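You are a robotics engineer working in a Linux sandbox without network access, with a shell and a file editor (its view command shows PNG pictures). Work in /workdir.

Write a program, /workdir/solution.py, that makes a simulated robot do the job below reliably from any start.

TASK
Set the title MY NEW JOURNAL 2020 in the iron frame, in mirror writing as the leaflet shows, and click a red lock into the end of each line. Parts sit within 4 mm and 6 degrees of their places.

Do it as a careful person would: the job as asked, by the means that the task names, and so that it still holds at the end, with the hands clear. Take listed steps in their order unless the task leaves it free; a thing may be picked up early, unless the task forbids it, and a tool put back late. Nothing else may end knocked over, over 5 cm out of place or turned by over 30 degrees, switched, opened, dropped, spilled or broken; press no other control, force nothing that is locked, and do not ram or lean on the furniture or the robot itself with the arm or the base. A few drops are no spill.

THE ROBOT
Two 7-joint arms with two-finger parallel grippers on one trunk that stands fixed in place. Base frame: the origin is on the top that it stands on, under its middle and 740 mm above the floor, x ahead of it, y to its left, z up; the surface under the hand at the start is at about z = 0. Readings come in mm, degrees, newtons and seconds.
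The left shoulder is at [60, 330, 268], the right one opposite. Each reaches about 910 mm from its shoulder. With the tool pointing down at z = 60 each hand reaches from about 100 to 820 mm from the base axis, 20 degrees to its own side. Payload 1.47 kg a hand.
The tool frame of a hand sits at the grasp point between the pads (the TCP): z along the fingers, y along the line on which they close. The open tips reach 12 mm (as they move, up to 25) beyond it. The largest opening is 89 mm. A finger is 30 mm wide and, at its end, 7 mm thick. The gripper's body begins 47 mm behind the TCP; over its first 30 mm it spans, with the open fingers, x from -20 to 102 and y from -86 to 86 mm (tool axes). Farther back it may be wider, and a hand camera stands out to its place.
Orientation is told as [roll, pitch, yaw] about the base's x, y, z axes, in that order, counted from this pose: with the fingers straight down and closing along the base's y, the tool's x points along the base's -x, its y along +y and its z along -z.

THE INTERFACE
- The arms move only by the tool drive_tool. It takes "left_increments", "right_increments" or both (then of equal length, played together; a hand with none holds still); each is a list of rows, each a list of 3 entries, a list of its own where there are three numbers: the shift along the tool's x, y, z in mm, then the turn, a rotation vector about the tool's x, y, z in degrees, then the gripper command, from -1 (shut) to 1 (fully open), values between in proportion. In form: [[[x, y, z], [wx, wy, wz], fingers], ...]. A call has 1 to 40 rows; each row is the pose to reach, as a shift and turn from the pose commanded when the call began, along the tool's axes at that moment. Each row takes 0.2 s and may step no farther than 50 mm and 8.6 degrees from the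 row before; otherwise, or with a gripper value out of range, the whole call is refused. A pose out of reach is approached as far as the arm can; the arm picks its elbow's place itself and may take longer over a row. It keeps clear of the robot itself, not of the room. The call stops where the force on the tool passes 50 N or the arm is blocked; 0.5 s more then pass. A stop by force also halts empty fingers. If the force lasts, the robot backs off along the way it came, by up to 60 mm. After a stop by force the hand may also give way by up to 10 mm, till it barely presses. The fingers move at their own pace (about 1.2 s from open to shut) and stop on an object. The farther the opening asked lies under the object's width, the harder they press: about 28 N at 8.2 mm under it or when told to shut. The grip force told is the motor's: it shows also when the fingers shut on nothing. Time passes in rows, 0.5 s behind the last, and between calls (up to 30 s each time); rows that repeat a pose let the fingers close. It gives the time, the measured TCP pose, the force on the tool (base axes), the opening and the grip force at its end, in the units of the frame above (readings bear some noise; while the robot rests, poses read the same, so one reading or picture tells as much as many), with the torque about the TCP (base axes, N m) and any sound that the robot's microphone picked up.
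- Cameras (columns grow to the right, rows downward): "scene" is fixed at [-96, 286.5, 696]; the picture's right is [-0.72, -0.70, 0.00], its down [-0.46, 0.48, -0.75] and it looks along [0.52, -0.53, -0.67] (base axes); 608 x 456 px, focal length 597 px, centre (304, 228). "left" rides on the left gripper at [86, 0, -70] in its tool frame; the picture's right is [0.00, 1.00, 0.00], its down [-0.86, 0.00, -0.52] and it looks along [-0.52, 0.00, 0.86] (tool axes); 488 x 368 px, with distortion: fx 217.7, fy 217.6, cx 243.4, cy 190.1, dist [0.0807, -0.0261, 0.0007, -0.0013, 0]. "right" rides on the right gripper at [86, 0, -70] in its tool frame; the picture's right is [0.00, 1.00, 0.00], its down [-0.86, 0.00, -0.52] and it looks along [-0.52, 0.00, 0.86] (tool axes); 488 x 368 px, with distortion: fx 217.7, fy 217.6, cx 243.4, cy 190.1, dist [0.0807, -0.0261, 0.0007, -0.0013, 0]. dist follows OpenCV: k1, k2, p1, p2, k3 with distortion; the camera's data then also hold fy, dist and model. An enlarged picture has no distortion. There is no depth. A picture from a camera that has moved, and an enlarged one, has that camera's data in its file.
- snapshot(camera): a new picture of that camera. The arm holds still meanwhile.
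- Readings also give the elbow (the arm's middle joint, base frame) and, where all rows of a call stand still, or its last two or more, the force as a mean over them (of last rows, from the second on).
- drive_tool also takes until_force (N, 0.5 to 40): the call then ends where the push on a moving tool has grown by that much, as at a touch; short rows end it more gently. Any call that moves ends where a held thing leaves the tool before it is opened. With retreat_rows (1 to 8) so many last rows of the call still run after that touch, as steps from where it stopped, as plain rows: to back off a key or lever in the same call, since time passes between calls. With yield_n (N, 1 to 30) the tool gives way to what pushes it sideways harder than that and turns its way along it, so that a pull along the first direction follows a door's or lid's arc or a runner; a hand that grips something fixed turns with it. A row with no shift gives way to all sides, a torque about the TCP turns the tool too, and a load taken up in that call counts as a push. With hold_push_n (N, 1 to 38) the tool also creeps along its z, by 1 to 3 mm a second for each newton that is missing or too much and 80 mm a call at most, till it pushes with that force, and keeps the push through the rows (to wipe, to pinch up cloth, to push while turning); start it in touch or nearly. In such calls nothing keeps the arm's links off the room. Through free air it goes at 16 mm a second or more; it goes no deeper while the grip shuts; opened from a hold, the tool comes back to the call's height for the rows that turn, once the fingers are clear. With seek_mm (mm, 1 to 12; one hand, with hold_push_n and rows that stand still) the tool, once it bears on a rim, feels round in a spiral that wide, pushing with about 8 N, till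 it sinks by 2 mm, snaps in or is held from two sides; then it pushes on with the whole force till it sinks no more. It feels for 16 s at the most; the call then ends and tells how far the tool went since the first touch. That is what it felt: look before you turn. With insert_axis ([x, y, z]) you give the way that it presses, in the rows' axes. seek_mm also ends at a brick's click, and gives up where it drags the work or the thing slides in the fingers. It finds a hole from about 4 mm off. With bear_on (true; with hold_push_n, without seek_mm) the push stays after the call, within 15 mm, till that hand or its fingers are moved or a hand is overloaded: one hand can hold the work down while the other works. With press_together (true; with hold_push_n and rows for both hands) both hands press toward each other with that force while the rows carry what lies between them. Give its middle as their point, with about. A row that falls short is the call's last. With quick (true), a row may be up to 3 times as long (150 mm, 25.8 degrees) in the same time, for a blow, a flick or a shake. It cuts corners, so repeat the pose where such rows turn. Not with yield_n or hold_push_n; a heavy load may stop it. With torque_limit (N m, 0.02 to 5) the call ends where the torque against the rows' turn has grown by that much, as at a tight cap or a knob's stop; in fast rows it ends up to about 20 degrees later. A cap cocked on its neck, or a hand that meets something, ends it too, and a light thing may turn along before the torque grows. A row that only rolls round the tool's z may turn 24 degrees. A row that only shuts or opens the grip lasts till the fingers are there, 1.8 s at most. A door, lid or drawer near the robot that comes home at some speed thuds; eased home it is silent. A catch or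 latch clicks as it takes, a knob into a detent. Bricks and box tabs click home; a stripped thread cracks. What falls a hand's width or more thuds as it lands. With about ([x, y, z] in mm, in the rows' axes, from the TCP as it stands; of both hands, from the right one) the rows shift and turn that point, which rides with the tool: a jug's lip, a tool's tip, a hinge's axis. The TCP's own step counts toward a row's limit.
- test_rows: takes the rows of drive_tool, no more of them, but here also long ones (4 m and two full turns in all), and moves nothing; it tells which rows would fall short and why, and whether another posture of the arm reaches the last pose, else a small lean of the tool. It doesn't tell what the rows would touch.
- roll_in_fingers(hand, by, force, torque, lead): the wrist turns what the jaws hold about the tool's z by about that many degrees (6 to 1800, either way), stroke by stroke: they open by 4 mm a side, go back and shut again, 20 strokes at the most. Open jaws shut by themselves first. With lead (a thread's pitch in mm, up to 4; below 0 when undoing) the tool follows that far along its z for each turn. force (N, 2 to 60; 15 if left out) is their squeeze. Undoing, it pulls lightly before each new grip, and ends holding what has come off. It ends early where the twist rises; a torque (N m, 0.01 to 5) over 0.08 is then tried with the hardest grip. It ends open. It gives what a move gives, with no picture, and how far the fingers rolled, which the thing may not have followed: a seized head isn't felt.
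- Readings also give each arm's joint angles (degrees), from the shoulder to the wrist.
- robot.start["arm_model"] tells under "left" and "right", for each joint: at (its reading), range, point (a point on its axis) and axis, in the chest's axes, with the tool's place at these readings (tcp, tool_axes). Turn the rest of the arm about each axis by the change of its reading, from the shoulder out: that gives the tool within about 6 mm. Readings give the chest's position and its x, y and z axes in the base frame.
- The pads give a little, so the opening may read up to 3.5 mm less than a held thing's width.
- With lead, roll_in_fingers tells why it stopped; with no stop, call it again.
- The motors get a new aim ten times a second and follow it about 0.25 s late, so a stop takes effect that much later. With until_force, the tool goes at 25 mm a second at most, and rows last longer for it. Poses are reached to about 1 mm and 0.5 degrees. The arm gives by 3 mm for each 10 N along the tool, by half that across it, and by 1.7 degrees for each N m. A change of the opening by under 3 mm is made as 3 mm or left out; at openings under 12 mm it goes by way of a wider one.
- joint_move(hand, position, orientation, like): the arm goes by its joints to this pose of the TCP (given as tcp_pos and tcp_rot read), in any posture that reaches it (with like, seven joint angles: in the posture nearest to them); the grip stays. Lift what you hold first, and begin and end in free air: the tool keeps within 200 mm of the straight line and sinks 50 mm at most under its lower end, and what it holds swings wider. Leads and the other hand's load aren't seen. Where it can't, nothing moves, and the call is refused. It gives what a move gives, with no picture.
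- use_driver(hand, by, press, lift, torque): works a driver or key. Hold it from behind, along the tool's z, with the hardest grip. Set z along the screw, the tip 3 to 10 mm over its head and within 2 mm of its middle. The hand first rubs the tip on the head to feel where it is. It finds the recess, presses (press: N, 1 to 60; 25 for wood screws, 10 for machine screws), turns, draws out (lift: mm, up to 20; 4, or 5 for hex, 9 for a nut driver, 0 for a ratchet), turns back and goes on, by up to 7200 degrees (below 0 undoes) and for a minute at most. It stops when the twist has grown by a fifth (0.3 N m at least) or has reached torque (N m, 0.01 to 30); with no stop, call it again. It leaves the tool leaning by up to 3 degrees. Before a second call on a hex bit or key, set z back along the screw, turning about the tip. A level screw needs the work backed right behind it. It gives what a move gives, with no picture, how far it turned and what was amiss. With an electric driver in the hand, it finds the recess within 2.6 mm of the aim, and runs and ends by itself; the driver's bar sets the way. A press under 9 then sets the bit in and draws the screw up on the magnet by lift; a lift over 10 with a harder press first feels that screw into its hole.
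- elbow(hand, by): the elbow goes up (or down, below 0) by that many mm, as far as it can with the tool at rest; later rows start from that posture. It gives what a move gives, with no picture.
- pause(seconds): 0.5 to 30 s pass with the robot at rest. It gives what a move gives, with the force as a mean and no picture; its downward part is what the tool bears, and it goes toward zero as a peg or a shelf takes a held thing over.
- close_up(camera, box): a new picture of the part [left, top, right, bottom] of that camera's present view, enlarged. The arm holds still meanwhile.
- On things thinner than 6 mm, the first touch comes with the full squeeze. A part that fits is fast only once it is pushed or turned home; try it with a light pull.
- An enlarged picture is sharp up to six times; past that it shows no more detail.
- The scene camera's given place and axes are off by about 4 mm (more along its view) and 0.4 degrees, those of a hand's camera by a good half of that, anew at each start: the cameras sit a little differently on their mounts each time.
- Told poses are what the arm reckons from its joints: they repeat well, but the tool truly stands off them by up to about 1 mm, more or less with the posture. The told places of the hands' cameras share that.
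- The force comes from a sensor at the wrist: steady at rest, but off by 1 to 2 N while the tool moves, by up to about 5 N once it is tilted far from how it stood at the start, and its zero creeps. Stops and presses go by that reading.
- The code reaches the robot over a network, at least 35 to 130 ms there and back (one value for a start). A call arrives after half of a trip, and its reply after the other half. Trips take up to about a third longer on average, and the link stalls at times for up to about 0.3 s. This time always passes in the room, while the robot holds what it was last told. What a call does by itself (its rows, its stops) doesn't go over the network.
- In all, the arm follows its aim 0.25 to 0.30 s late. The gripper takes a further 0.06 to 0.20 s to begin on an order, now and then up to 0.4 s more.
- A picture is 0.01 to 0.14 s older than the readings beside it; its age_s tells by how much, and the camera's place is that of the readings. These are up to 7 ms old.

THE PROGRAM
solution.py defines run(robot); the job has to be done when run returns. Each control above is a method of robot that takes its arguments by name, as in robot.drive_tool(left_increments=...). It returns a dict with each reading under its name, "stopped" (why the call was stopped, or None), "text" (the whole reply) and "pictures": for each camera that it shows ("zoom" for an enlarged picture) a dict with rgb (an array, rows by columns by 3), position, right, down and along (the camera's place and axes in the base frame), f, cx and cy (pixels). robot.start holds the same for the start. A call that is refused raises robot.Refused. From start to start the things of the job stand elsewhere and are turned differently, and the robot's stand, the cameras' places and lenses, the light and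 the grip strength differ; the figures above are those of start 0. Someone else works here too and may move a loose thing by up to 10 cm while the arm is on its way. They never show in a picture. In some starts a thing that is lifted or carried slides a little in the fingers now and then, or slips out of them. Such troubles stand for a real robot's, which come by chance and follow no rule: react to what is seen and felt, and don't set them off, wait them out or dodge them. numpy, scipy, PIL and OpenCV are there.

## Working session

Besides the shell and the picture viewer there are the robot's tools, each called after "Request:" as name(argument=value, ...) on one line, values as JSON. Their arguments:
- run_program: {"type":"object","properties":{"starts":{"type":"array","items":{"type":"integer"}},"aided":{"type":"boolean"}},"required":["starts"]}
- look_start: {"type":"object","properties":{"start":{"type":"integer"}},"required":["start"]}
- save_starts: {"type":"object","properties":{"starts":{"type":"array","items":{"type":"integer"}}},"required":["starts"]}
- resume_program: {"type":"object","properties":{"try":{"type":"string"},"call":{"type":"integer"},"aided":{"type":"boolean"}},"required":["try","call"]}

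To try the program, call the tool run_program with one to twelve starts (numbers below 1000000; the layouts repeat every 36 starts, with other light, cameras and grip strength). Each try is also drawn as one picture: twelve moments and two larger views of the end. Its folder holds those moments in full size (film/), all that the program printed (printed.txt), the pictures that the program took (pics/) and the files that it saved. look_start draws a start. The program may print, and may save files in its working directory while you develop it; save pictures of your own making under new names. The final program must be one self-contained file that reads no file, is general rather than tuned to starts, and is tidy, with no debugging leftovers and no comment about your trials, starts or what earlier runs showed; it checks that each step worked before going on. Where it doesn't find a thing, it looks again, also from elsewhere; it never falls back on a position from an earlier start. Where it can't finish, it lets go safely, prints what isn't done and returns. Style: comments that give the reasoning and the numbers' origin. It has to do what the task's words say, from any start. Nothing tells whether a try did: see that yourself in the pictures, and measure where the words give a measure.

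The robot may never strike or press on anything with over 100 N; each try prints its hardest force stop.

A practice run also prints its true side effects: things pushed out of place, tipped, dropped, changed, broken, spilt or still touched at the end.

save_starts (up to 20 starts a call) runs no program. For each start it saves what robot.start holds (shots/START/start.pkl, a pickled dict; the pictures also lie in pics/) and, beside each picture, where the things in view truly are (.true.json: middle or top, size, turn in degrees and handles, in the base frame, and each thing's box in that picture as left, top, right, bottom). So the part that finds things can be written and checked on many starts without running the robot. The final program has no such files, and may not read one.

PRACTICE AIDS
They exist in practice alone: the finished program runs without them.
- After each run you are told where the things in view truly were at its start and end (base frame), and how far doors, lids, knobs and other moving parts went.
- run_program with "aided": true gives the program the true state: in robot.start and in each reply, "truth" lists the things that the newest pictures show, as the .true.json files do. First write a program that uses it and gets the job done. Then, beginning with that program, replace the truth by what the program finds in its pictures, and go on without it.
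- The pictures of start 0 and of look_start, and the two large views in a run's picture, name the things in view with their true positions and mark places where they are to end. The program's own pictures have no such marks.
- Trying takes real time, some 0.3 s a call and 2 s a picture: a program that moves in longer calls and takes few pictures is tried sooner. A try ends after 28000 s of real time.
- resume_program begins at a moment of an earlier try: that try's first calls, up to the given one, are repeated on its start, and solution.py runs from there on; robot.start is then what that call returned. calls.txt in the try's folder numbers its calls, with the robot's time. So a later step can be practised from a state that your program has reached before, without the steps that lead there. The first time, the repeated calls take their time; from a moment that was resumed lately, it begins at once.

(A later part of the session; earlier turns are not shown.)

View /workdir/v/a.png

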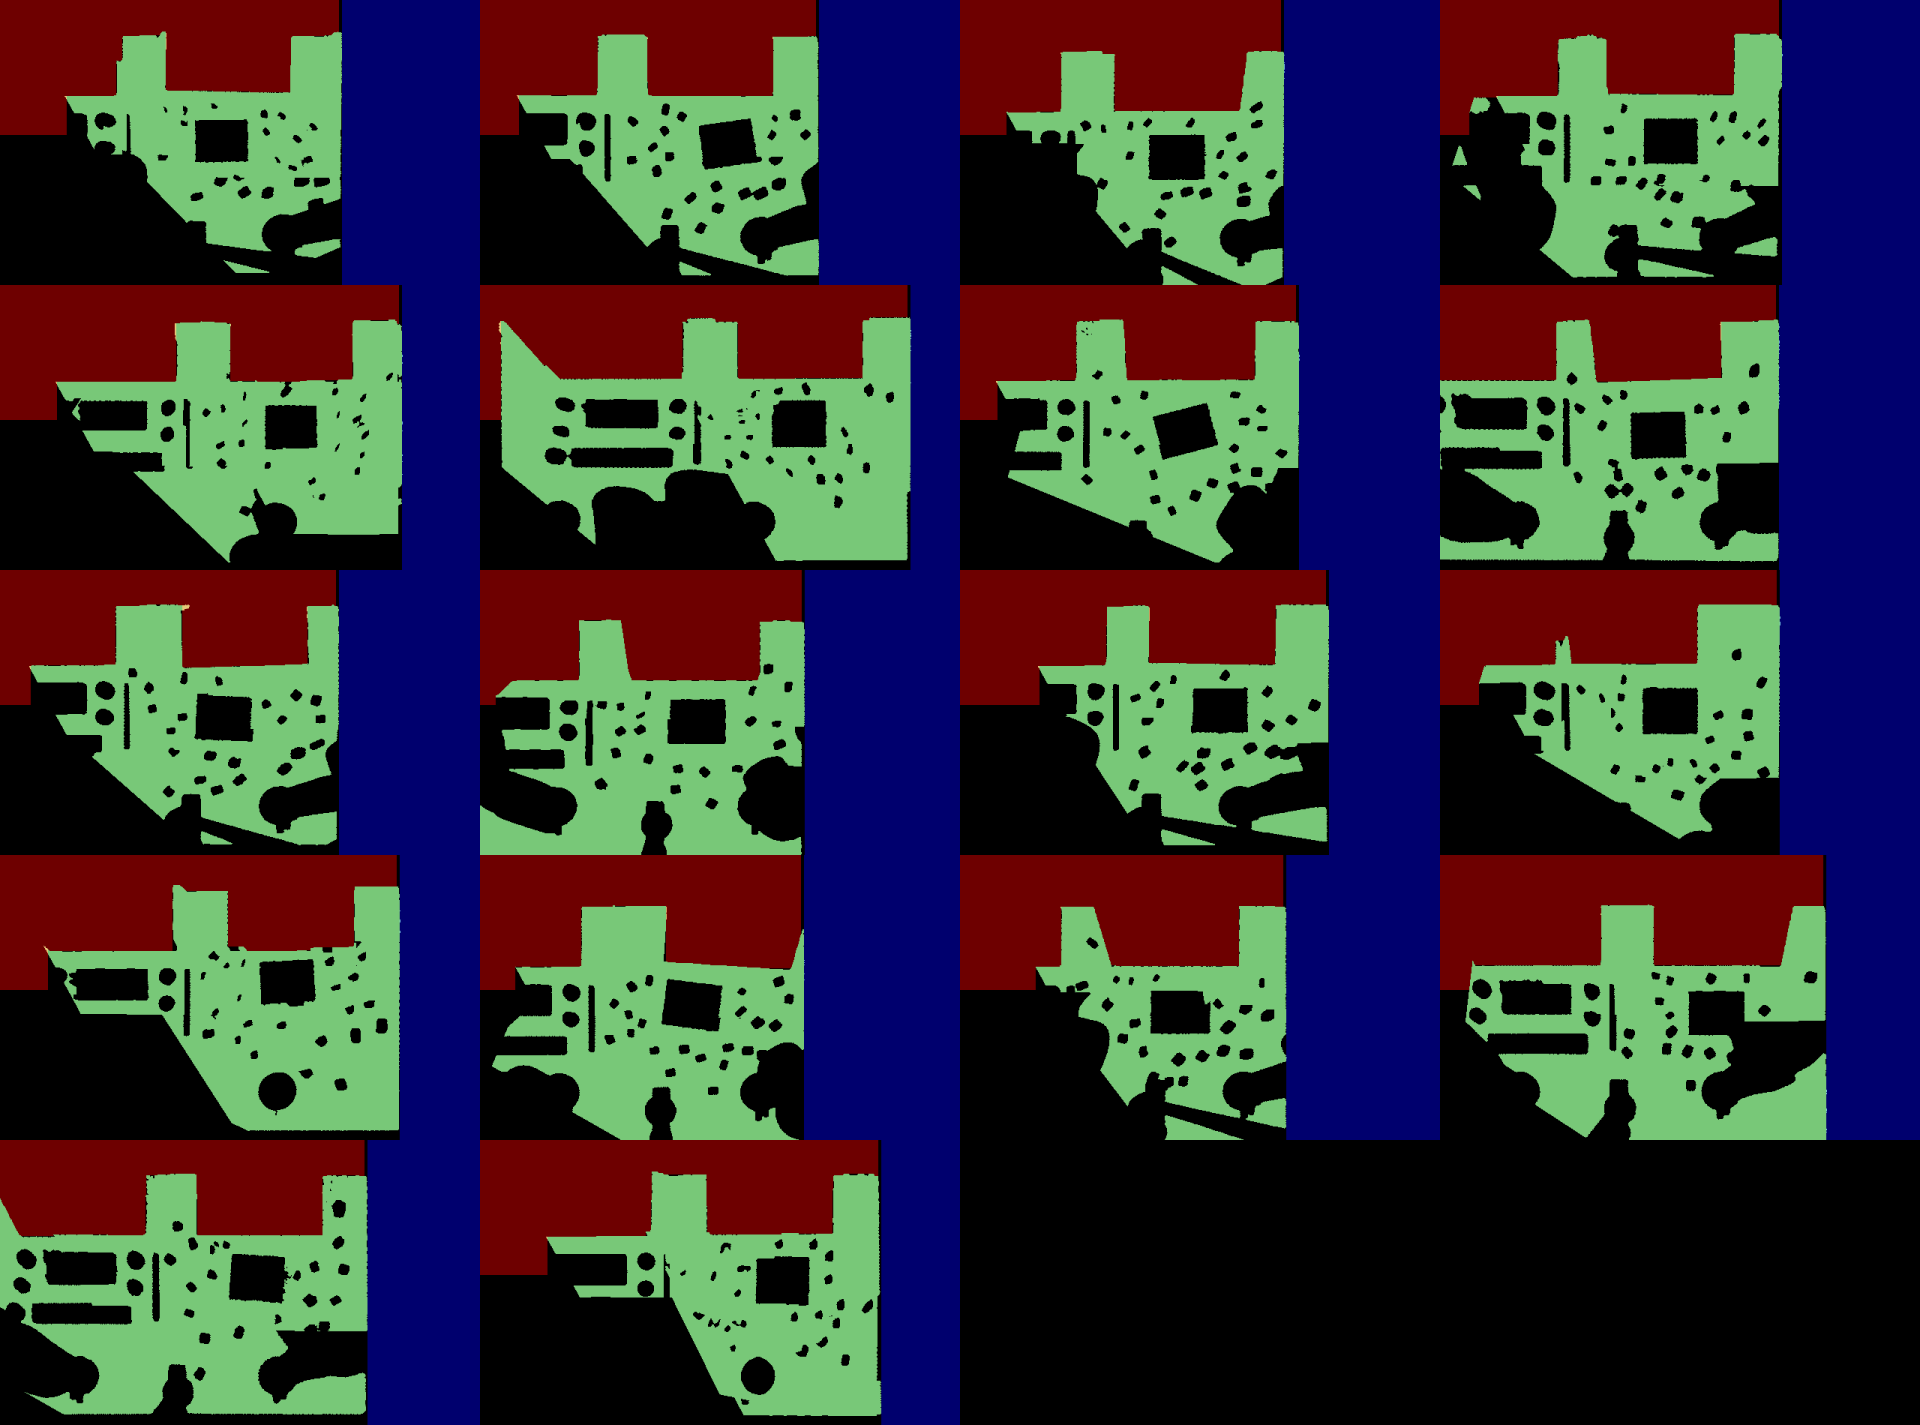

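```bash
cd /workdir; ls -la . src dev runs; cat src/00_head.py src/10_vision_core.py
```

```text
.:
total 44
drwxr-xr-x  9 agent agent 4096 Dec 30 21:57 .
drwxr-xr-x 22 root  root  4096 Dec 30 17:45 ..
drwxr-xr-x  2 agent agent 4096 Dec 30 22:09 dev
drwxr-xr-x  2 agent agent 4096 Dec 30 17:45 pics
drwxr-xr-x 14 agent agent 4096 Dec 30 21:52 runs
drwxr-xr-x 20 agent agent 4096 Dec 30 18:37 shots
-rw-r--r--  1 agent agent 4455 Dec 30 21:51 solution.py
drwxr-xr-x  2 agent agent 4096 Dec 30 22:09 src
drwxr-xr-x  3 agent agent 4096 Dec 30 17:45 start0
drwxr-xr-x  2 agent agent 4096 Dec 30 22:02 v

dev:
total 60
drwxr-xr-x 2 agent agent 4096 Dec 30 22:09 .
drwxr-xr-x 9 agent agent 4096 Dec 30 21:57 ..
-rw-r--r-- 1 agent agent 2063 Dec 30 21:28 armfit.py
-rw-r--r-- 1 agent agent  999 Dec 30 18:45 cam.py
-rw-r--r-- 1 agent agent 1000 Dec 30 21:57 common.py
-rw-r--r-- 1 agent agent 2397 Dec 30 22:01 framefit.py
-rw-r--r-- 1 agent agent  692 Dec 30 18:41 kin.py
-rw-r--r-- 1 agent agent  757 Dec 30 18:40 mont.py
-rw-r--r-- 1 agent agent 1898 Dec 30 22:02 poly.py
-rw-r--r-- 1 agent agent 1074 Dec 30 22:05 t_recog.py
-rw-r--r-- 1 agent agent 1054 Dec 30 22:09 t_room.py
-rw-r--r-- 1 agent agent 3167 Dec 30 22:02 trace.py
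-rw-r--r-- 1 agent agent 3674 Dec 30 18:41 xlib.py
-rw-r--r-- 1 agent agent 2825 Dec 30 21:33 xlib2.py

runs:
total 56
drwxr-xr-x 14 agent agent 4096 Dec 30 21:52 .
drwxr-xr-x  9 agent agent 4096 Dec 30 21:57 ..
drwxr-xr-x  4 agent agent 4096 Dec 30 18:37 002_start4
drwxr-xr-x  4 agent agent 4096 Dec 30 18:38 003_start4
drwxr-xr-x  4 agent agent 4096 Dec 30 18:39 004_start0
drwxr-xr-x  4 agent agent 4096 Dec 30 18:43 005_start4
drwxr-xr-x  4 agent agent 4096 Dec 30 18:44 006_start4
drwxr-xr-x  4 agent agent 4096 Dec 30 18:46 007_start4
drwxr-xr-x  4 agent agent 4096 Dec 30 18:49 008_start4
drwxr-xr-x  4 agent agent 4096 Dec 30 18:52 009_start5
drwxr-xr-x  4 agent agent 4096 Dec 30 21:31 010_start4
drwxr-xr-x  4 agent agent 4096 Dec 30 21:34 011_start4
drwxr-xr-x  4 agent agent 4096 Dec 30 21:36 012_start4
drwxr-xr-x  4 agent agent 4096 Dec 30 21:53 013_start4

src:
total 40
drwxr-xr-x 2 agent agent  4096 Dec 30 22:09 .
drwxr-xr-x 9 agent agent  4096 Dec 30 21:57 ..
-rw-r--r-- 1 agent agent   255 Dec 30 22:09 00_head.py
-rw-r--r-- 1 agent agent  7954 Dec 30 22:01 10_vision_core.py
-rw-r--r-- 1 agent agent 11250 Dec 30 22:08 20_parts.py
-rw-r--r-- 1 agent agent  4018 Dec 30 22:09 25_frame.py
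-rw-r--r-- 1 agent agent  3291 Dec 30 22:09 30_room.py
import functools
import itertools

import cv2
import numpy as np
from scipy.ndimage import (distance_transform_edt, grey_closing, maximum_filter, maximum_filter1d,
                           minimum_filter1d)
from scipy.spatial.transform import Rotation

# ---------------------------------------------------------------- geometry

def pose(x=0.0, y=0.0, z=0.0, yaw=0.0, pitch=0.0, roll=0.0):
    """4x4 matrix of a place (mm) and a turn (degrees)."""
    (cy, cp, cr), (sy, sp, sr) = (f(np.radians([yaw, pitch, roll])) for f in (np.cos, np.sin))
    return np.array([[cy * cp, cy * sp * sr - sy * cr, cy * sp * cr + sy * sr, x],
                     [sy * cp, sy * sp * sr + cy * cr, sy * sp * cr - cy * sr, y],
                     [-sp, cp * sr, cp * cr, z],
                     [0.0, 0.0, 0.0, 1.0]])


def moved(T, points):
    return np.asarray(points, float) @ T[:3, :3].T + T[:3, 3]


def yaw_of(T):
    return float(np.degrees(np.arctan2(T[1, 0], T[0, 0])))


def wrap(angle, period=360.0):
    return (angle + period / 2) % period - period / 2


def corners(low, high):
    return np.array(list(itertools.product(*zip(low, high))), float)


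# "Hand" poses have z up along the wrist and x away from the camera, so that their roll, pitch
# and yaw are the numbers the robot tells. FLIP takes them to the tool's own axes and back.
FLIP = np.diag([-1.0, 1.0, -1.0, 1.0])


def hand_pose(reading, side="right"):
    return pose(*reading[side + "_tcp_pos"], *reading[side + "_tcp_rot"][::-1])


# ---------------------------------------------------------------- pictures

# The hand camera as the robot's description gives it: 86 mm out, 70 mm back, leaning in by 31 deg.
CAMERA_ON_HAND = FLIP @ np.array([[0, -0.8552, -0.5182, 86], [1, 0, 0, 0],
                                  [0, -0.5182, 0.8552, -70], [0, 0, 0, 1]])


class View:
    """A picture with its camera. For a hand camera, `hand` is where the hand was and `mount`
    (shift and turn in the camera's axes) is how far the camera sits off its told place."""

    def __init__(self, picture, mount=None):
        self.rgb = picture["rgb"]
        self.size = np.array(self.rgb.shape[1::-1])
        self.focal = np.array([picture["f"], picture.get("fy", picture["f"])], float)
        self.centre = np.array([picture["cx"], picture["cy"]], float) - 0.5   # pixel middles
        self.dist = picture.get("dist")
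        self.told = np.eye(4)
        self.told[:3] = np.array([picture[k] for k in ("right", "down", "along", "position")]).T
        self.hand = self.told @ np.linalg.inv(CAMERA_ON_HAND)
        self.remount(mount)
        self.blurred = {}

    def remount(self, mount):
        self.camera = self.told if mount is None else self.told @ pose(*mount)
        self.eye = self.camera[:3, 3]

    def pixels(self, points):
        v = (np.asarray(points, float) - self.eye) @ self.camera[:3, :3]
        xy = v[..., :2] / np.maximum(v[..., 2:], 1e-3)
        if self.dist is not None:
            k1, k2, p1, p2 = self.dist[:4]
            x, y = xy[..., 0], xy[..., 1]
            r = np.minimum(x * x + y * y, 2.5)       # the polynomial folds back farther out
            s = 1 + k1 * r + k2 * r * r
            xy = np.stack([x * s + 2 * p1 * x * y + p2 * (r + 2 * x * x),
                           y * s + 2 * p2 * x * y + p1 * (r + 2 * y * y)], -1)
        return xy * self.focal + self.centre

    def inside(self, uv, border=3):
        return np.all((uv >= border) & (uv <= self.size - 1 - border), axis=-1)

    def scale(self, point):
        """Pixels a millimetre at that point."""
        return self.focal[0] / max((np.asarray(point) - self.eye) @ self.camera[:3, 2], 1.0)

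    def tones(self, blur):
        """The smoothed picture as brightness and two colour differences."""
        blur = round(max(blur, 0.5), 1)
        if blur not in self.blurred:
            r, g, b = cv2.split(cv2.GaussianBlur(self.rgb.astype(np.float32), (0, 0), blur))
            self.blurred[blur] = cv2.merge([(r + g + b) / 3, 1.5 * (r - g), g - b])
        return self.blurred[blur]

    def cover(self, solids, grow=2):
        """Mask of the pixels that these convex solids (arrays of corners) hide."""
        mask = np.zeros(self.rgb.shape[:2], np.uint8)
        for solid in solids:
            uv = np.clip(self.pixels(solid), -5000, 5000).round().astype(np.int32)
            cv2.fillConvexPoly(mask, cv2.convexHull(uv), 1)
        return cv2.dilate(mask, np.ones((2 * grow + 1,) * 2, np.uint8))


def lookup(image, uv):
    """Bilinear values of the image at an array (rows x columns x 2) of pixel places."""
    uv = np.clip(uv, -1e4, 1e4).astype(np.float32)
    return cv2.remap(image, uv[..., 0], uv[..., 1], cv2.INTER_LINEAR, borderMode=cv2.BORDER_REPLICATE)


def along(segments, spacing):
    """Points spread over segments (n x 2 x 3) and the direction of the segment at each."""
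    points, tangents = [], []
    for a, b in np.asarray(segments, float):
        length = np.linalg.norm(b - a)
        n = max(1, round(length / spacing))
        points.append(a + np.outer((np.arange(n) + 0.5) / n, b - a))
        tangents.append(np.tile((b - a) / length, (n, 1)))
    return np.concatenate(points), np.concatenate(tangents)


def fit_edges(shots, to_pixels, guess, spread, reaches):
    """Pull a wire model onto the edges in some pictures (Gauss-Newton with Cauchy weights).

    shots: (view, model points, their tangents, pixels a mm); to_pixels(params, view, points)
    projects the model; spread: how far each parameter is expected to be off the guess; reaches:
    how far (mm) to search for an edge in each round. Gives the parameters and the share of
    model points that end on an edge."""
    guess, spread = np.array(guess, float), np.array(spread, float)
    params, support = guess.copy(), 0.0
    for reach in reaches:
        slopes, gaps, weights, widths = [], [], [], []
        for view, points, tangents, scale in shots:
            if not len(points):
                continue
            uv = to_pixels(params, view, points)
            t = to_pixels(params, view, points + 0.1 * tangents) - uv
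            normal = t[:, ::-1] * [1, -1] / (np.linalg.norm(t, axis=1, keepdims=True) + 1e-9)
            half = max(reach * scale, 2.0)
            steps = np.linspace(-half, half, 25)
            image = view.tones(min(half / 6, 2.5))
            line = uv[:, None] + steps[:, None] * normal[:, None]
            across = max(1.0, half / 12) * normal[:, None]
            ahead, behind = lookup(image, line + across), lookup(image, line - across)
            strength = np.linalg.norm(ahead - behind, axis=2) / (ahead[..., :1].mean(axis=1) + 12)
            # The nearer of two like edges wins; a parabola gives its place between the steps.
            best = np.clip(np.argmax(np.sqrt(strength) * np.exp(-0.5 * (steps / half) ** 2)
                                     * (strength >= maximum_filter1d(strength, 3, axis=1)), axis=1), 1, 23)
            a, b, c = (strength[np.arange(len(uv)), best + k] for k in (-1, 0, 1))
            offset = np.clip(0.5 * (a - c) / np.minimum(a - 2 * b + c, -1e-6), -1, 1)
            found = (b >= a) & (b >= c) & view.inside(uv)
            nudged = [to_pixels(params + d, view, points) - uv for d in 0.02 * np.eye(len(params))]
            slopes.append(np.einsum("knd,nd->nk", nudged, normal) / 0.02 / scale)
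            gaps.append((steps[best] + offset * half / 12) / scale)
            weights.append(found * np.clip((b - 0.02) / 0.12, 0, 1))    # 0.02: grain; 0.14: clear
            widths.append(np.full(len(uv), half / scale / 3))
        if not slopes:
            break
        slope, gap, weight, width = (np.concatenate(v) for v in (slopes, gaps, weights, widths))
        step = np.zeros(len(params))
        for _ in range(4):
            miss = (gap - slope @ step) / width
            w = weight / (1 + miss ** 2) / (2 * width) ** 2
            step = np.linalg.solve(slope.T @ (slope * w[:, None]) + np.diag(spread ** -2.0),
                                   slope.T @ (w * gap) + (guess - params) / spread ** 2)
        params += step
        support = float(np.mean(np.sqrt(weight) * (np.abs(miss) < 1.5)))
    return params, support
```

```bash
cd /workdir; cat src/20_parts.py src/25_frame.py src/30_room.py
```

```text
# ---------------------------------------------------------------- the parts

# Width of each block (mm) and the outline of its raised face as seen from above, that is in
# mirror writing, in tenths of a mm about the block's middle; "/" begins another loop. Measured
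# in enlarged pictures. "#" is the red lock with its three ribs; 1 and 9 are spare type.
FACES = {
    "M": (22.6, "-102,102 -45,102 0,-43 45,102 102,102 102,-102 64,-102 64,57 15,-102 -15,-102 "
                "-64,57 -64,-102 -102,-102"),
    "Y": (20.8, "-92,102 -47,102 0,17 47,102 92,102 21,-18 21,-102 -21,-102 -21,-18"),
    "*": (21.2, "0,95 15,36 67,67 36,15 95,0 36,-15 67,-67 15,-36 0,-95 -15,-36 -67,-67 -36,-15 "
                "-95,0 -36,15 -67,67 -15,36"),
    "N": (19.6, "-86,102 -47,102 -47,-44 35,102 86,102 86,-102 47,-102 47,44 -35,-102 -86,-102"),
    "E": (18.8, "-76,102 82,102 82,-102 -82,-102 -82,-68 39,-68 39,-18 -67,-18 -67,18 39,18 39,68 "
                "-76,68"),
    "W": (29.7, "-137,102 -93,102 -59,-50 -22,102 22,102 59,-50 93,102 137,102 86,-102 35,-102 0,45 "
                "-35,-102 -86,-102"),
    "J": (15.8, "-67,102 15,102 15,68 -24,68 -24,-42 -16,-63 2,-69 19,-61 26,-38 67,-44 57,-76 "
                "35,-96 0,-102 -36,-95 -59,-74 -67,-40"),
    "O": (22.0, "0,103 45,95 77,71 95,35 99,0 95,-35 77,-71 45,-95 0,-103 -45,-95 -77,-71 -95,-35 "
                "-99,0 -95,35 -77,71 -45,95 / 0,70 34,59 52,32 56,0 52,-32 34,-59 0,-70 -34,-59 "
                "-52,-32 -56,0 -52,32 -34,59"),
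    "U": (19.6, "-87,102 -44,102 -44,-28 -32,-59 0,-68 32,-59 44,-28 44,102 87,102 87,-28 75,-69 "
                "46,-94 0,-102 -46,-94 -75,-69 -87,-28"),
    "R": (20.9, "93,102 -15,102 -57,94 -80,71 -86,40 -74,6 -43,-17 -93,-102 -45,-102 -3,-25 50,-25 "
                "50,-102 93,-102 / 50,68 -14,68 -35,60 -42,40 -35,18 -14,9 50,9"),
    "A": (21.8, "-25,102 25,102 97,-102 54,-102 36,-50 -36,-50 -54,-102 -97,-102 / 0,66 26,-17 -26,-17"),
    "L": (17.5, "76,102 33,102 33,-68 -76,-68 -76,-102 76,-102"),
    "2": (22.1, "-72,99 -94,62 -86,30 -52,0 50,-61 -59,-61 -77,-51 -90,-23 -99,-23 -94,-115 95,-115 "
                "95,-74 31,-27 -1,5 -17,35 -20,77 -10,97 5,107 32,104 42,86 27,76 28,50 49,36 77,36 "
                "98,55 97,82 64,108 25,116 -36,113"),
    "0": (26.6, "0,116 45,112 85,92 113,54 122,0 113,-54 85,-92 45,-112 0,-116 -45,-112 -85,-92 "
                "-113,-54 -122,0 -113,54 -85,92 -45,112 / 0,108 26,98 35,70 35,-70 26,-98 0,-108 "
                "-26,-98 -35,-70 -35,70 -26,98"),
    "1": (17.8, "-47,116 -11,116 77,104 77,96 35,96 35,-101 77,-105 77,-116 -77,-116 -77,-105 -47,-101"),
    "9": (25.0, "-86,92 -109,55 -114,3 -102,-51 -78,-84 -50,-103 0,-116 64,-110 100,-90 108,-65 "
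                "87,-37 52,-36 33,-53 33,-72 48,-85 32,-106 5,-105 -15,-86 -26,-37 -24,-16 15,-30 "
                "54,-30 90,-17 113,14 112,60 96,88 67,107 32,116 -32,116 -57,109 / 3,105 25,98 32,80 "
                "31,1 12,-16 -15,-7 -25,15 -25,84 -16,97"),
    "#": (16.0, "-60,68 60,68 60,52 -60,52 / -60,8 60,8 60,-8 -60,-8 / -60,-52 60,-52 60,-68 -60,-68"),
}
LOCK = "#"
DEPTH = 26.0            # of every part, across the line


class Kind:
    """One sort of part. Its axes: x along the line, y to the letter's head, z up from its foot."""

    def __init__(self, name):
        self.name = name
        self.width, outline = FACES[name]
        self.body, self.height = (18.2, 19.0) if name == LOCK else (20.0, 23.2)
        self.period = 180 if name in "*NO0#" else 360      # these look the same upside down
        self.loops = [np.array([p.split(",") for p in loop.split()], float) / 10
                      for loop in outline.split("/")]
        half = np.array([self.width, DEPTH]) / 2
        self.rim = half * [[-1, -1], [1, -1], [1, 1], [-1, 1]]
        self.corners = corners([*-half, 0], [*half, self.height])
        self.raster = self.drawn(self.loops, 0, 4)

    @staticmethod
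    def drawn(loops, yaw, per_mm):
        """The loops, turned and filled, on a square 42 mm wide (rows along y)."""
        turn, n = pose(yaw=yaw)[:2, :2], 42 * per_mm
        image = np.zeros((n, n), np.uint8)
        cv2.fillPoly(image, [np.int32((loop @ turn.T * per_mm + n / 2 - 0.5) * 16) for loop in loops],
                     1, shift=4)
        return image

    def raised(self, points):
        """Whether the face stands up at these places."""
        cell = np.clip(points[..., :2] * 4 + 84, 0, 167).astype(int)
        return self.raster[cell[..., 1], cell[..., 0]] > 0

    def shaded(self, points, eye):
        """Whether the raised face hides these points of the body's top from the eye."""
        ray = (eye - points) / max(eye[2] - self.body, 1.0) * (self.height - self.body)
        return np.any([self.raised(points + k * ray) for k in (0.25, 0.5, 0.75, 1.0)], axis=0)

    def edges(self, eye):
        """Points and tangents of the edges that show from the eye (given in the part's axes)."""
        ends = np.roll(self.rim, -1, axis=0)
        outward = [(0, -1), (1, 0), (0, 1), (-1, 0)]
        shown = [np.dot(n, eye[:2] - a) > 0.06 * eye[2] for n, a in zip(outward, self.rim)]
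        box = [[(*a, z), (*b, z)] for a, b, side in zip(self.rim, ends, shown)
               for z in ((0, self.body) if side else (self.body,))]
        box += [[(*a, 0), (*a, self.body)] for k, a in enumerate(self.rim) if shown[k] or shown[k - 1]]
        face = [[(*a, self.height), (*b, self.height)]
                for loop in self.loops for a, b in zip(loop, np.roll(loop, -1, axis=0))]
        (p_box, t_box), (p_face, t_face) = along(box, 1.0), along(face, 1.3)
        seen = (p_box[:, 2] < self.body) | ~self.shaded(p_box, eye)
        # The foot of the relief is an edge of its own where its wall shows 0.7 mm wide or more.
        foot = p_face - [0, 0, self.height - self.body]
        ray = (eye - foot) / max(eye[2] - self.body, 1.0) * (self.height - self.body)
        wall = (np.abs(np.cross(ray, t_face)[:, 2]) > 0.7) & ~self.shaded(foot, eye)
        return (np.concatenate([p_box[seen], p_face, foot[wall]]),
                np.concatenate([t_box[seen], t_face, t_face[wall]]))

    def likeness(self, view, T):
        """How well the face's shape parts the colours on top into two (0 to 1). It holds for
        black, orange or glaring faces alike."""
        x, y = np.meshgrid(np.arange(0.7 - self.width / 2, self.width / 2 - 0.6, 0.5),
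                           np.arange(0.7 - DEPTH / 2, DEPTH / 2 - 0.6, 0.5))
        points = np.dstack([x, y, np.full_like(x, self.body)])
        face = self.raised(points)
        bare = ~face & ~self.shaded(points, moved(np.linalg.inv(T), view.eye))
        points[face, 2] = self.height
        uv = view.pixels(moved(T, points))
        if view.inside(uv).mean() < 0.9 or bare.sum() < 30:
            return 0.0
        colours = lookup(view.tones(0.3 * view.scale(T[:3, 3])), uv) * TONE_WEIGHTS
        a, b = colours[face], colours[bare]
        between = np.sum((a.mean(axis=0) - b.mean(axis=0)) ** 2) / 4
        return float(between / (between + (a.var(axis=0).sum() + b.var(axis=0).sum()) / 2 + 4))


KINDS = {name: Kind(name) for name in FACES}
TONE_WEIGHTS = np.float32([0.6, 1, 1])     # shadows change the brightness more than the hue


@functools.cache
def templates():
    """Every kind at every 6 degrees on a 1 mm grid: pictures of its top and of its face."""
    keys = [(kind, yaw) for kind in KINDS.values() for yaw in range(0, kind.period, 6)]

    def coarse(loops, yaw):
        return Kind.drawn(loops, yaw, 4).reshape(42, 4, 42, 4).mean(axis=(1, 3), dtype=np.float32)

    return (keys, np.array([coarse([kind.rim * 0.96], yaw) for kind, yaw in keys]),
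            np.array([coarse(kind.loops, yaw) for kind, yaw in keys]))


def fit_part(view, kind, T, spread, reaches=(1.6, 1.1, 0.7, 0.5), hidden=None):
    """Refine a part's pose on its edges; spread says how free x, y, z, yaw, pitch and roll are."""
    points, tangents = kind.edges(moved(np.linalg.inv(T), view.eye))
    if hidden is not None:
        keep = lookup(hidden, view.pixels(moved(T, points))[None])[0] == 0
        points, tangents = points[keep], tangents[keep]
    params, support = fit_edges([(view, points, tangents, view.scale(T[:3, 3]))],
                                lambda p, v, q: v.pixels(moved(T @ pose(*p), q)),
                                np.zeros(6), np.maximum(spread, 1e-3), reaches)
    return T @ pose(*params), support


def read_face(view, plane, search=8):
    """Rank the kinds that may stand near the origin of `plane` (a pose, z up from the part's foot)
    by how much of the colour spread on their top their face explains: (score, kind, pose)."""
    keys, tops, faces = templates()
    level, relief = KINDS["M"].body, KINDS["M"].height - KINDS["M"].body
    eye = moved(np.linalg.inv(plane), view.eye)
    # Seen aslant, the relief and its walls cover the top farther on, away from the eye.
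    lettered = np.array([kind.name != LOCK for kind, _ in keys])
    faces, stack = faces.copy(), faces[lettered].reshape(-1, 42)
    smears = [cv2.warpAffine(part, np.array([[1, 0, dx], [0, 1, dy]]), part.shape[::-1])
              for dx, dy in np.outer((0, 0.33, 0.67, 1), -eye[:2] * relief / (eye[2] - level))
              for part in np.array_split(stack, 2)]                 # OpenCV takes 32767 rows at most
    faces[lettered] = np.concatenate(smears).reshape(4, -1, 42, 42).max(axis=0)
    tops, faces = tops.reshape(len(keys), -1), faces.reshape(len(keys), -1)
    area = tops.sum(axis=1)
    faces -= ((faces * tops).sum(axis=1) / area)[:, None]
    faces *= tops / np.sqrt((faces ** 2 * tops).sum(axis=1, keepdims=True))

    grid = np.arange(-21 - search, 21 + search) + 0.5
    points = np.dstack([*np.meshgrid(grid, grid), np.full((len(grid),) * 2, level)])
    image = lookup(view.tones(0.45 * view.scale(plane[:3, 3])), view.pixels(moved(plane, points)))
    image = (image - image.mean(axis=(0, 1))) * TONE_WEIGHTS
    image = np.dstack([image, (image ** 2).sum(axis=2)])
    patches = np.lib.stride_tricks.sliding_window_view(image, (42, 42), axis=(0, 1))
    patches = patches.transpose(2, 0, 1, 3, 4).reshape(4, -1, 42 * 42)
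    sums = patches @ tops.T
    spread = sums[3] - (sums[:3] ** 2).sum(axis=0) / area
    score = ((patches[:3] @ faces.T) ** 2).sum(axis=0) / (spread + 10 * area)
    best = {}
    for k in np.argsort(-score.max(axis=0)):
        kind, yaw = keys[k]
        if kind not in best:
            row, column = divmod(score[:, k].argmax(), 2 * search + 1)
            shown = kind.height if kind.name == LOCK else level
            seen = np.array([column - search, row - search, level])
            x, y, _ = eye + (seen - eye) * (eye[2] - shown) / (eye[2] - level)
            best[kind] = (score[:, k].max(), kind, plane @ pose(x, y, 0, yaw))
    return list(best.values())


def recognise(view, plane, search=8):
    """The part that stands near the origin of `plane`: (certainty from 0 to 1, kind, pose)."""
    results = []
    for _, kind, T in read_face(view, plane, search)[:5]:
        T, support = fit_part(view, kind, T, (2, 2, 0, 4, 0, 0))
        results.append((kind.likeness(view, T) * support, kind, T))
    return max(results, key=lambda result: result[0])
# ---------------------------------------------------------------- the iron frame

# The frame's axes: x along the lines to the right, y away from the robot. Sizes in mm, measured
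# in pictures; the two heights by touch.
FRAME_OUTER, FRAME_INNER = (95.6, 76.1), (83.7, 64.1)       # half sizes of the iron rim
WOOD_TOP, FLOOR = 17.0, 8.0
CHANNEL_HALF = 13.5
# The leaflet's lines in its order: type from the right end on, y of the channel, half its length.
LINES = (("MY*NEW", 47.0, 76.0), ("JOURNAL", 0.0, 78.3), ("2020", -47.0, 57.9))


def rectangle(half_x, half_y, y=0.0, z=WOOD_TOP):
    return np.array([(-half_x, y - half_y, z), (half_x, y - half_y, z),
                     (half_x, y + half_y, z), (-half_x, y + half_y, z)])


def frame_shot(view, T, solids=()):
    """The frame's edges that show in this view, clear of these solids, ready for fit_edges."""
    loops = [rectangle(*FRAME_OUTER), rectangle(*FRAME_INNER)]
    loops += [rectangle(half, CHANNEL_HALF, y, z) for _, y, half in LINES for z in (WOOD_TOP, FLOOR)]
    points, tangents = along([ends for loop in loops for ends in zip(loop, np.roll(loop, -1, 0))], 2.5)
    # A floor edge counts where its wall shows over 1.5 mm wide and it can be seen out of the channel.
    ray = moved(np.linalg.inv(T), view.eye) - points
    ray *= (WOOD_TOP - FLOOR) / ray[:, 2:]
    exit_x, exit_y = np.abs((points + ray)[:, 0]), (points + ray)[:, 1]
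    clear = np.any([(exit_x < half) & (np.abs(exit_y - y) < CHANNEL_HALF) for _, y, half in LINES], axis=0)
    keep = (points[:, 2] > FLOOR) | (clear & (np.cross(tangents, ray)[:, 2] > 1.5))
    uv = view.pixels(moved(T, points))
    keep &= view.inside(uv, 8) & (lookup(view.cover(solids, 4), uv[None])[0] == 0)
    scale = view.scale(moved(T, points[keep].mean(axis=0) if keep.any() else np.zeros(3)))
    return view, points[keep], tangents[keep], scale


def fit_frame(views, T, solids=(), reaches=(2.5, 1.5, 1.0, 0.7)):
    """Refine the frame's place on the table; also gives the share of its edges that were found."""
    params, support = fit_edges([frame_shot(view, T, solids) for view in views],
                                lambda p, v, q: v.pixels(moved(T @ pose(p[0], p[1], 0, p[2]), q)),
                                np.zeros(3), (3, 3, 2), reaches)
    return T @ pose(params[0], params[1], 0, params[2]), support


def search_frame(view, table_colour):
    """The best guess at the frame in a wide view: brown bars and bare channels inside a grey rim,
    on green. Gives (correlation, pose)."""
    cell, half = 3.0, 45
    points = np.dstack([*np.meshgrid(np.arange(0, 750, cell), np.arange(-900, 400, cell))])
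    uv = view.pixels(np.dstack([points, np.full(points.shape[:2], WOOD_TOP)]))
    tint = lookup(tints(view) - table_colour, uv)
    # Warmth over the table's: about 0.05 for iron and bright metal, 0.5 for the wood.
    image = np.dstack([np.clip((tint[..., 1] - tint[..., 0]) / 0.4, 0, 1),
                       np.linalg.norm(tint, axis=2) < TABLE_TOLERANCE]).astype(np.float32)
    image[~view.inside(uv)] = 0.3
    best = (0.0, None)
    for yaw in range(-180, 0, 3):       # its far side points away from the robot
        def filled(*loops):
            canvas = np.zeros((2 * half + 1,) * 2, np.float32)
            return cv2.fillPoly(canvas, [np.int32((moved(pose(yaw=yaw), loop)[:, :2] / cell + half) * 16)
                                         for loop in loops], 1, shift=4)

        wood = filled(rectangle(*FRAME_INNER), *(rectangle(h, CHANNEL_HALF, y) for _, y, h in LINES))
        around = filled(rectangle(*np.add(FRAME_OUTER, 9)))
        green = around - filled(rectangle(*FRAME_OUTER))
        model = np.dstack([(layer - layer.sum() / around.sum()) * around for layer in (wood, green)])
        _, score, _, (column, row) = cv2.minMaxLoc(cv2.matchTemplate(image, model, cv2.TM_CCORR))
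        if score / (model ** 2).sum() > best[0]:
            best = (score / (model ** 2).sum(), pose(*points[row + half, column + half], 0, yaw))
    return best
# ---------------------------------------------------------------- the room

TABLE_TOLERANCE = 0.075     # half the way from the table's tint to that of white or grey things
CELL = 2.5
MAP = np.dstack(np.meshgrid(np.arange(-100, 850, CELL), np.arange(-1000, 600, CELL), [0.0],
                            indexing="ij")).reshape(380, 640, 3)
LEAFLET_SLOPE, LEAFLET_TOP = np.radians(60), 275.0      # the leaflets lean back; measured in pictures


def tints(view):
    """Log ratios green to red and green to blue, which light and shade leave alone."""
    r, g, b = cv2.split(np.log(cv2.GaussianBlur(view.rgb.astype(np.float32), (0, 0), 0.8) + 8))
    return np.dstack([g - r, g - b])


def table_tint(view):
    """The table's tint in this picture: the greenest of its common tints."""
    tint = tints(view)[view.rgb[..., 1] > 35]
    counts, first, second = np.histogram2d(*tint.T, bins=100, range=[[-0.5, 0.5]] * 2)
    counts = cv2.GaussianBlur(counts, (0, 0), 1.5)
    peaks = np.argwhere((counts == maximum_filter(counts, 7)) & (counts > 0.04 * counts.max()))
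    i, j = peaks[np.argmax(peaks @ [2, 1])]
    return np.float32([first[i], second[j]]) + 0.005


def cell_of(x, y):
    return (np.clip(np.round((x - MAP[0, 0, 0]) / CELL), 0, MAP.shape[0] - 1).astype(int),
            np.clip(np.round((y - MAP[0, 0, 1]) / CELL), 0, MAP.shape[1] - 1).astype(int))


class Room:
    """Where bare table has been seen, and from that the tall things which the arm must keep off:
    the wall at the table's right edge and the leaflets along its back. What has not been seen
    counts as one of them."""

    def __init__(self):
        self.table = np.zeros(MAP.shape[:2], bool)
        self.wall, self.leaflet_gap, self.foot = 0.0, None, None

    def add(self, view):
        uv = view.pixels(MAP)
        green = np.linalg.norm(tints(view) - table_tint(view), axis=2) < TABLE_TOLERANCE
        green = cv2.morphologyEx(np.uint8(green & (view.rgb[..., 1] > 25)), cv2.MORPH_OPEN, np.ones((3, 3)))
        _, labels, stats, _ = cv2.connectedComponentsWithStats(green)
        green &= stats[labels, cv2.CC_STAT_AREA] > 400       # specks may be anything
        self.table |= (lookup(green, uv) > 0) & view.inside(uv)
        rows = np.flatnonzero(self.table.sum(axis=0) * CELL >= 60)
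        if len(rows):
            self.wall = MAP[0, rows[0], 1]
        # A leaflet's foot is where, past the middle of the work, the table stays hidden for 120 mm.
        hidden = minimum_filter1d(np.uint8(~self.table), 48, axis=0, origin=-24, mode="constant", cval=1)
        hidden[MAP[:, 0, 0] < 400] = 0
        hidden[-1] = 1
        self.foot = grey_closing(MAP[hidden.argmax(axis=0), 0, 0], 33)    # parts notch it by up to 80 mm
        self.foot[MAP[0, :, 1] < self.wall + 10] = np.inf
        self.leaflet_gap = distance_transform_edt(MAP[..., 0] < self.foot,
                                                  sampling=(CELL * np.sin(LEAFLET_SLOPE), CELL))

    def gap(self, points):
        """Distance of these points from the wall and the leaflets."""
        x, y, z = np.moveaxis(points, -1, 0)
        slope = self.leaflet_gap[cell_of(x - np.minimum(z, LEAFLET_TOP) / np.tan(LEAFLET_SLOPE), y)]
        return np.minimum(y - self.wall, np.hypot(slope, np.maximum(z - LEAFLET_TOP, 0)))
```

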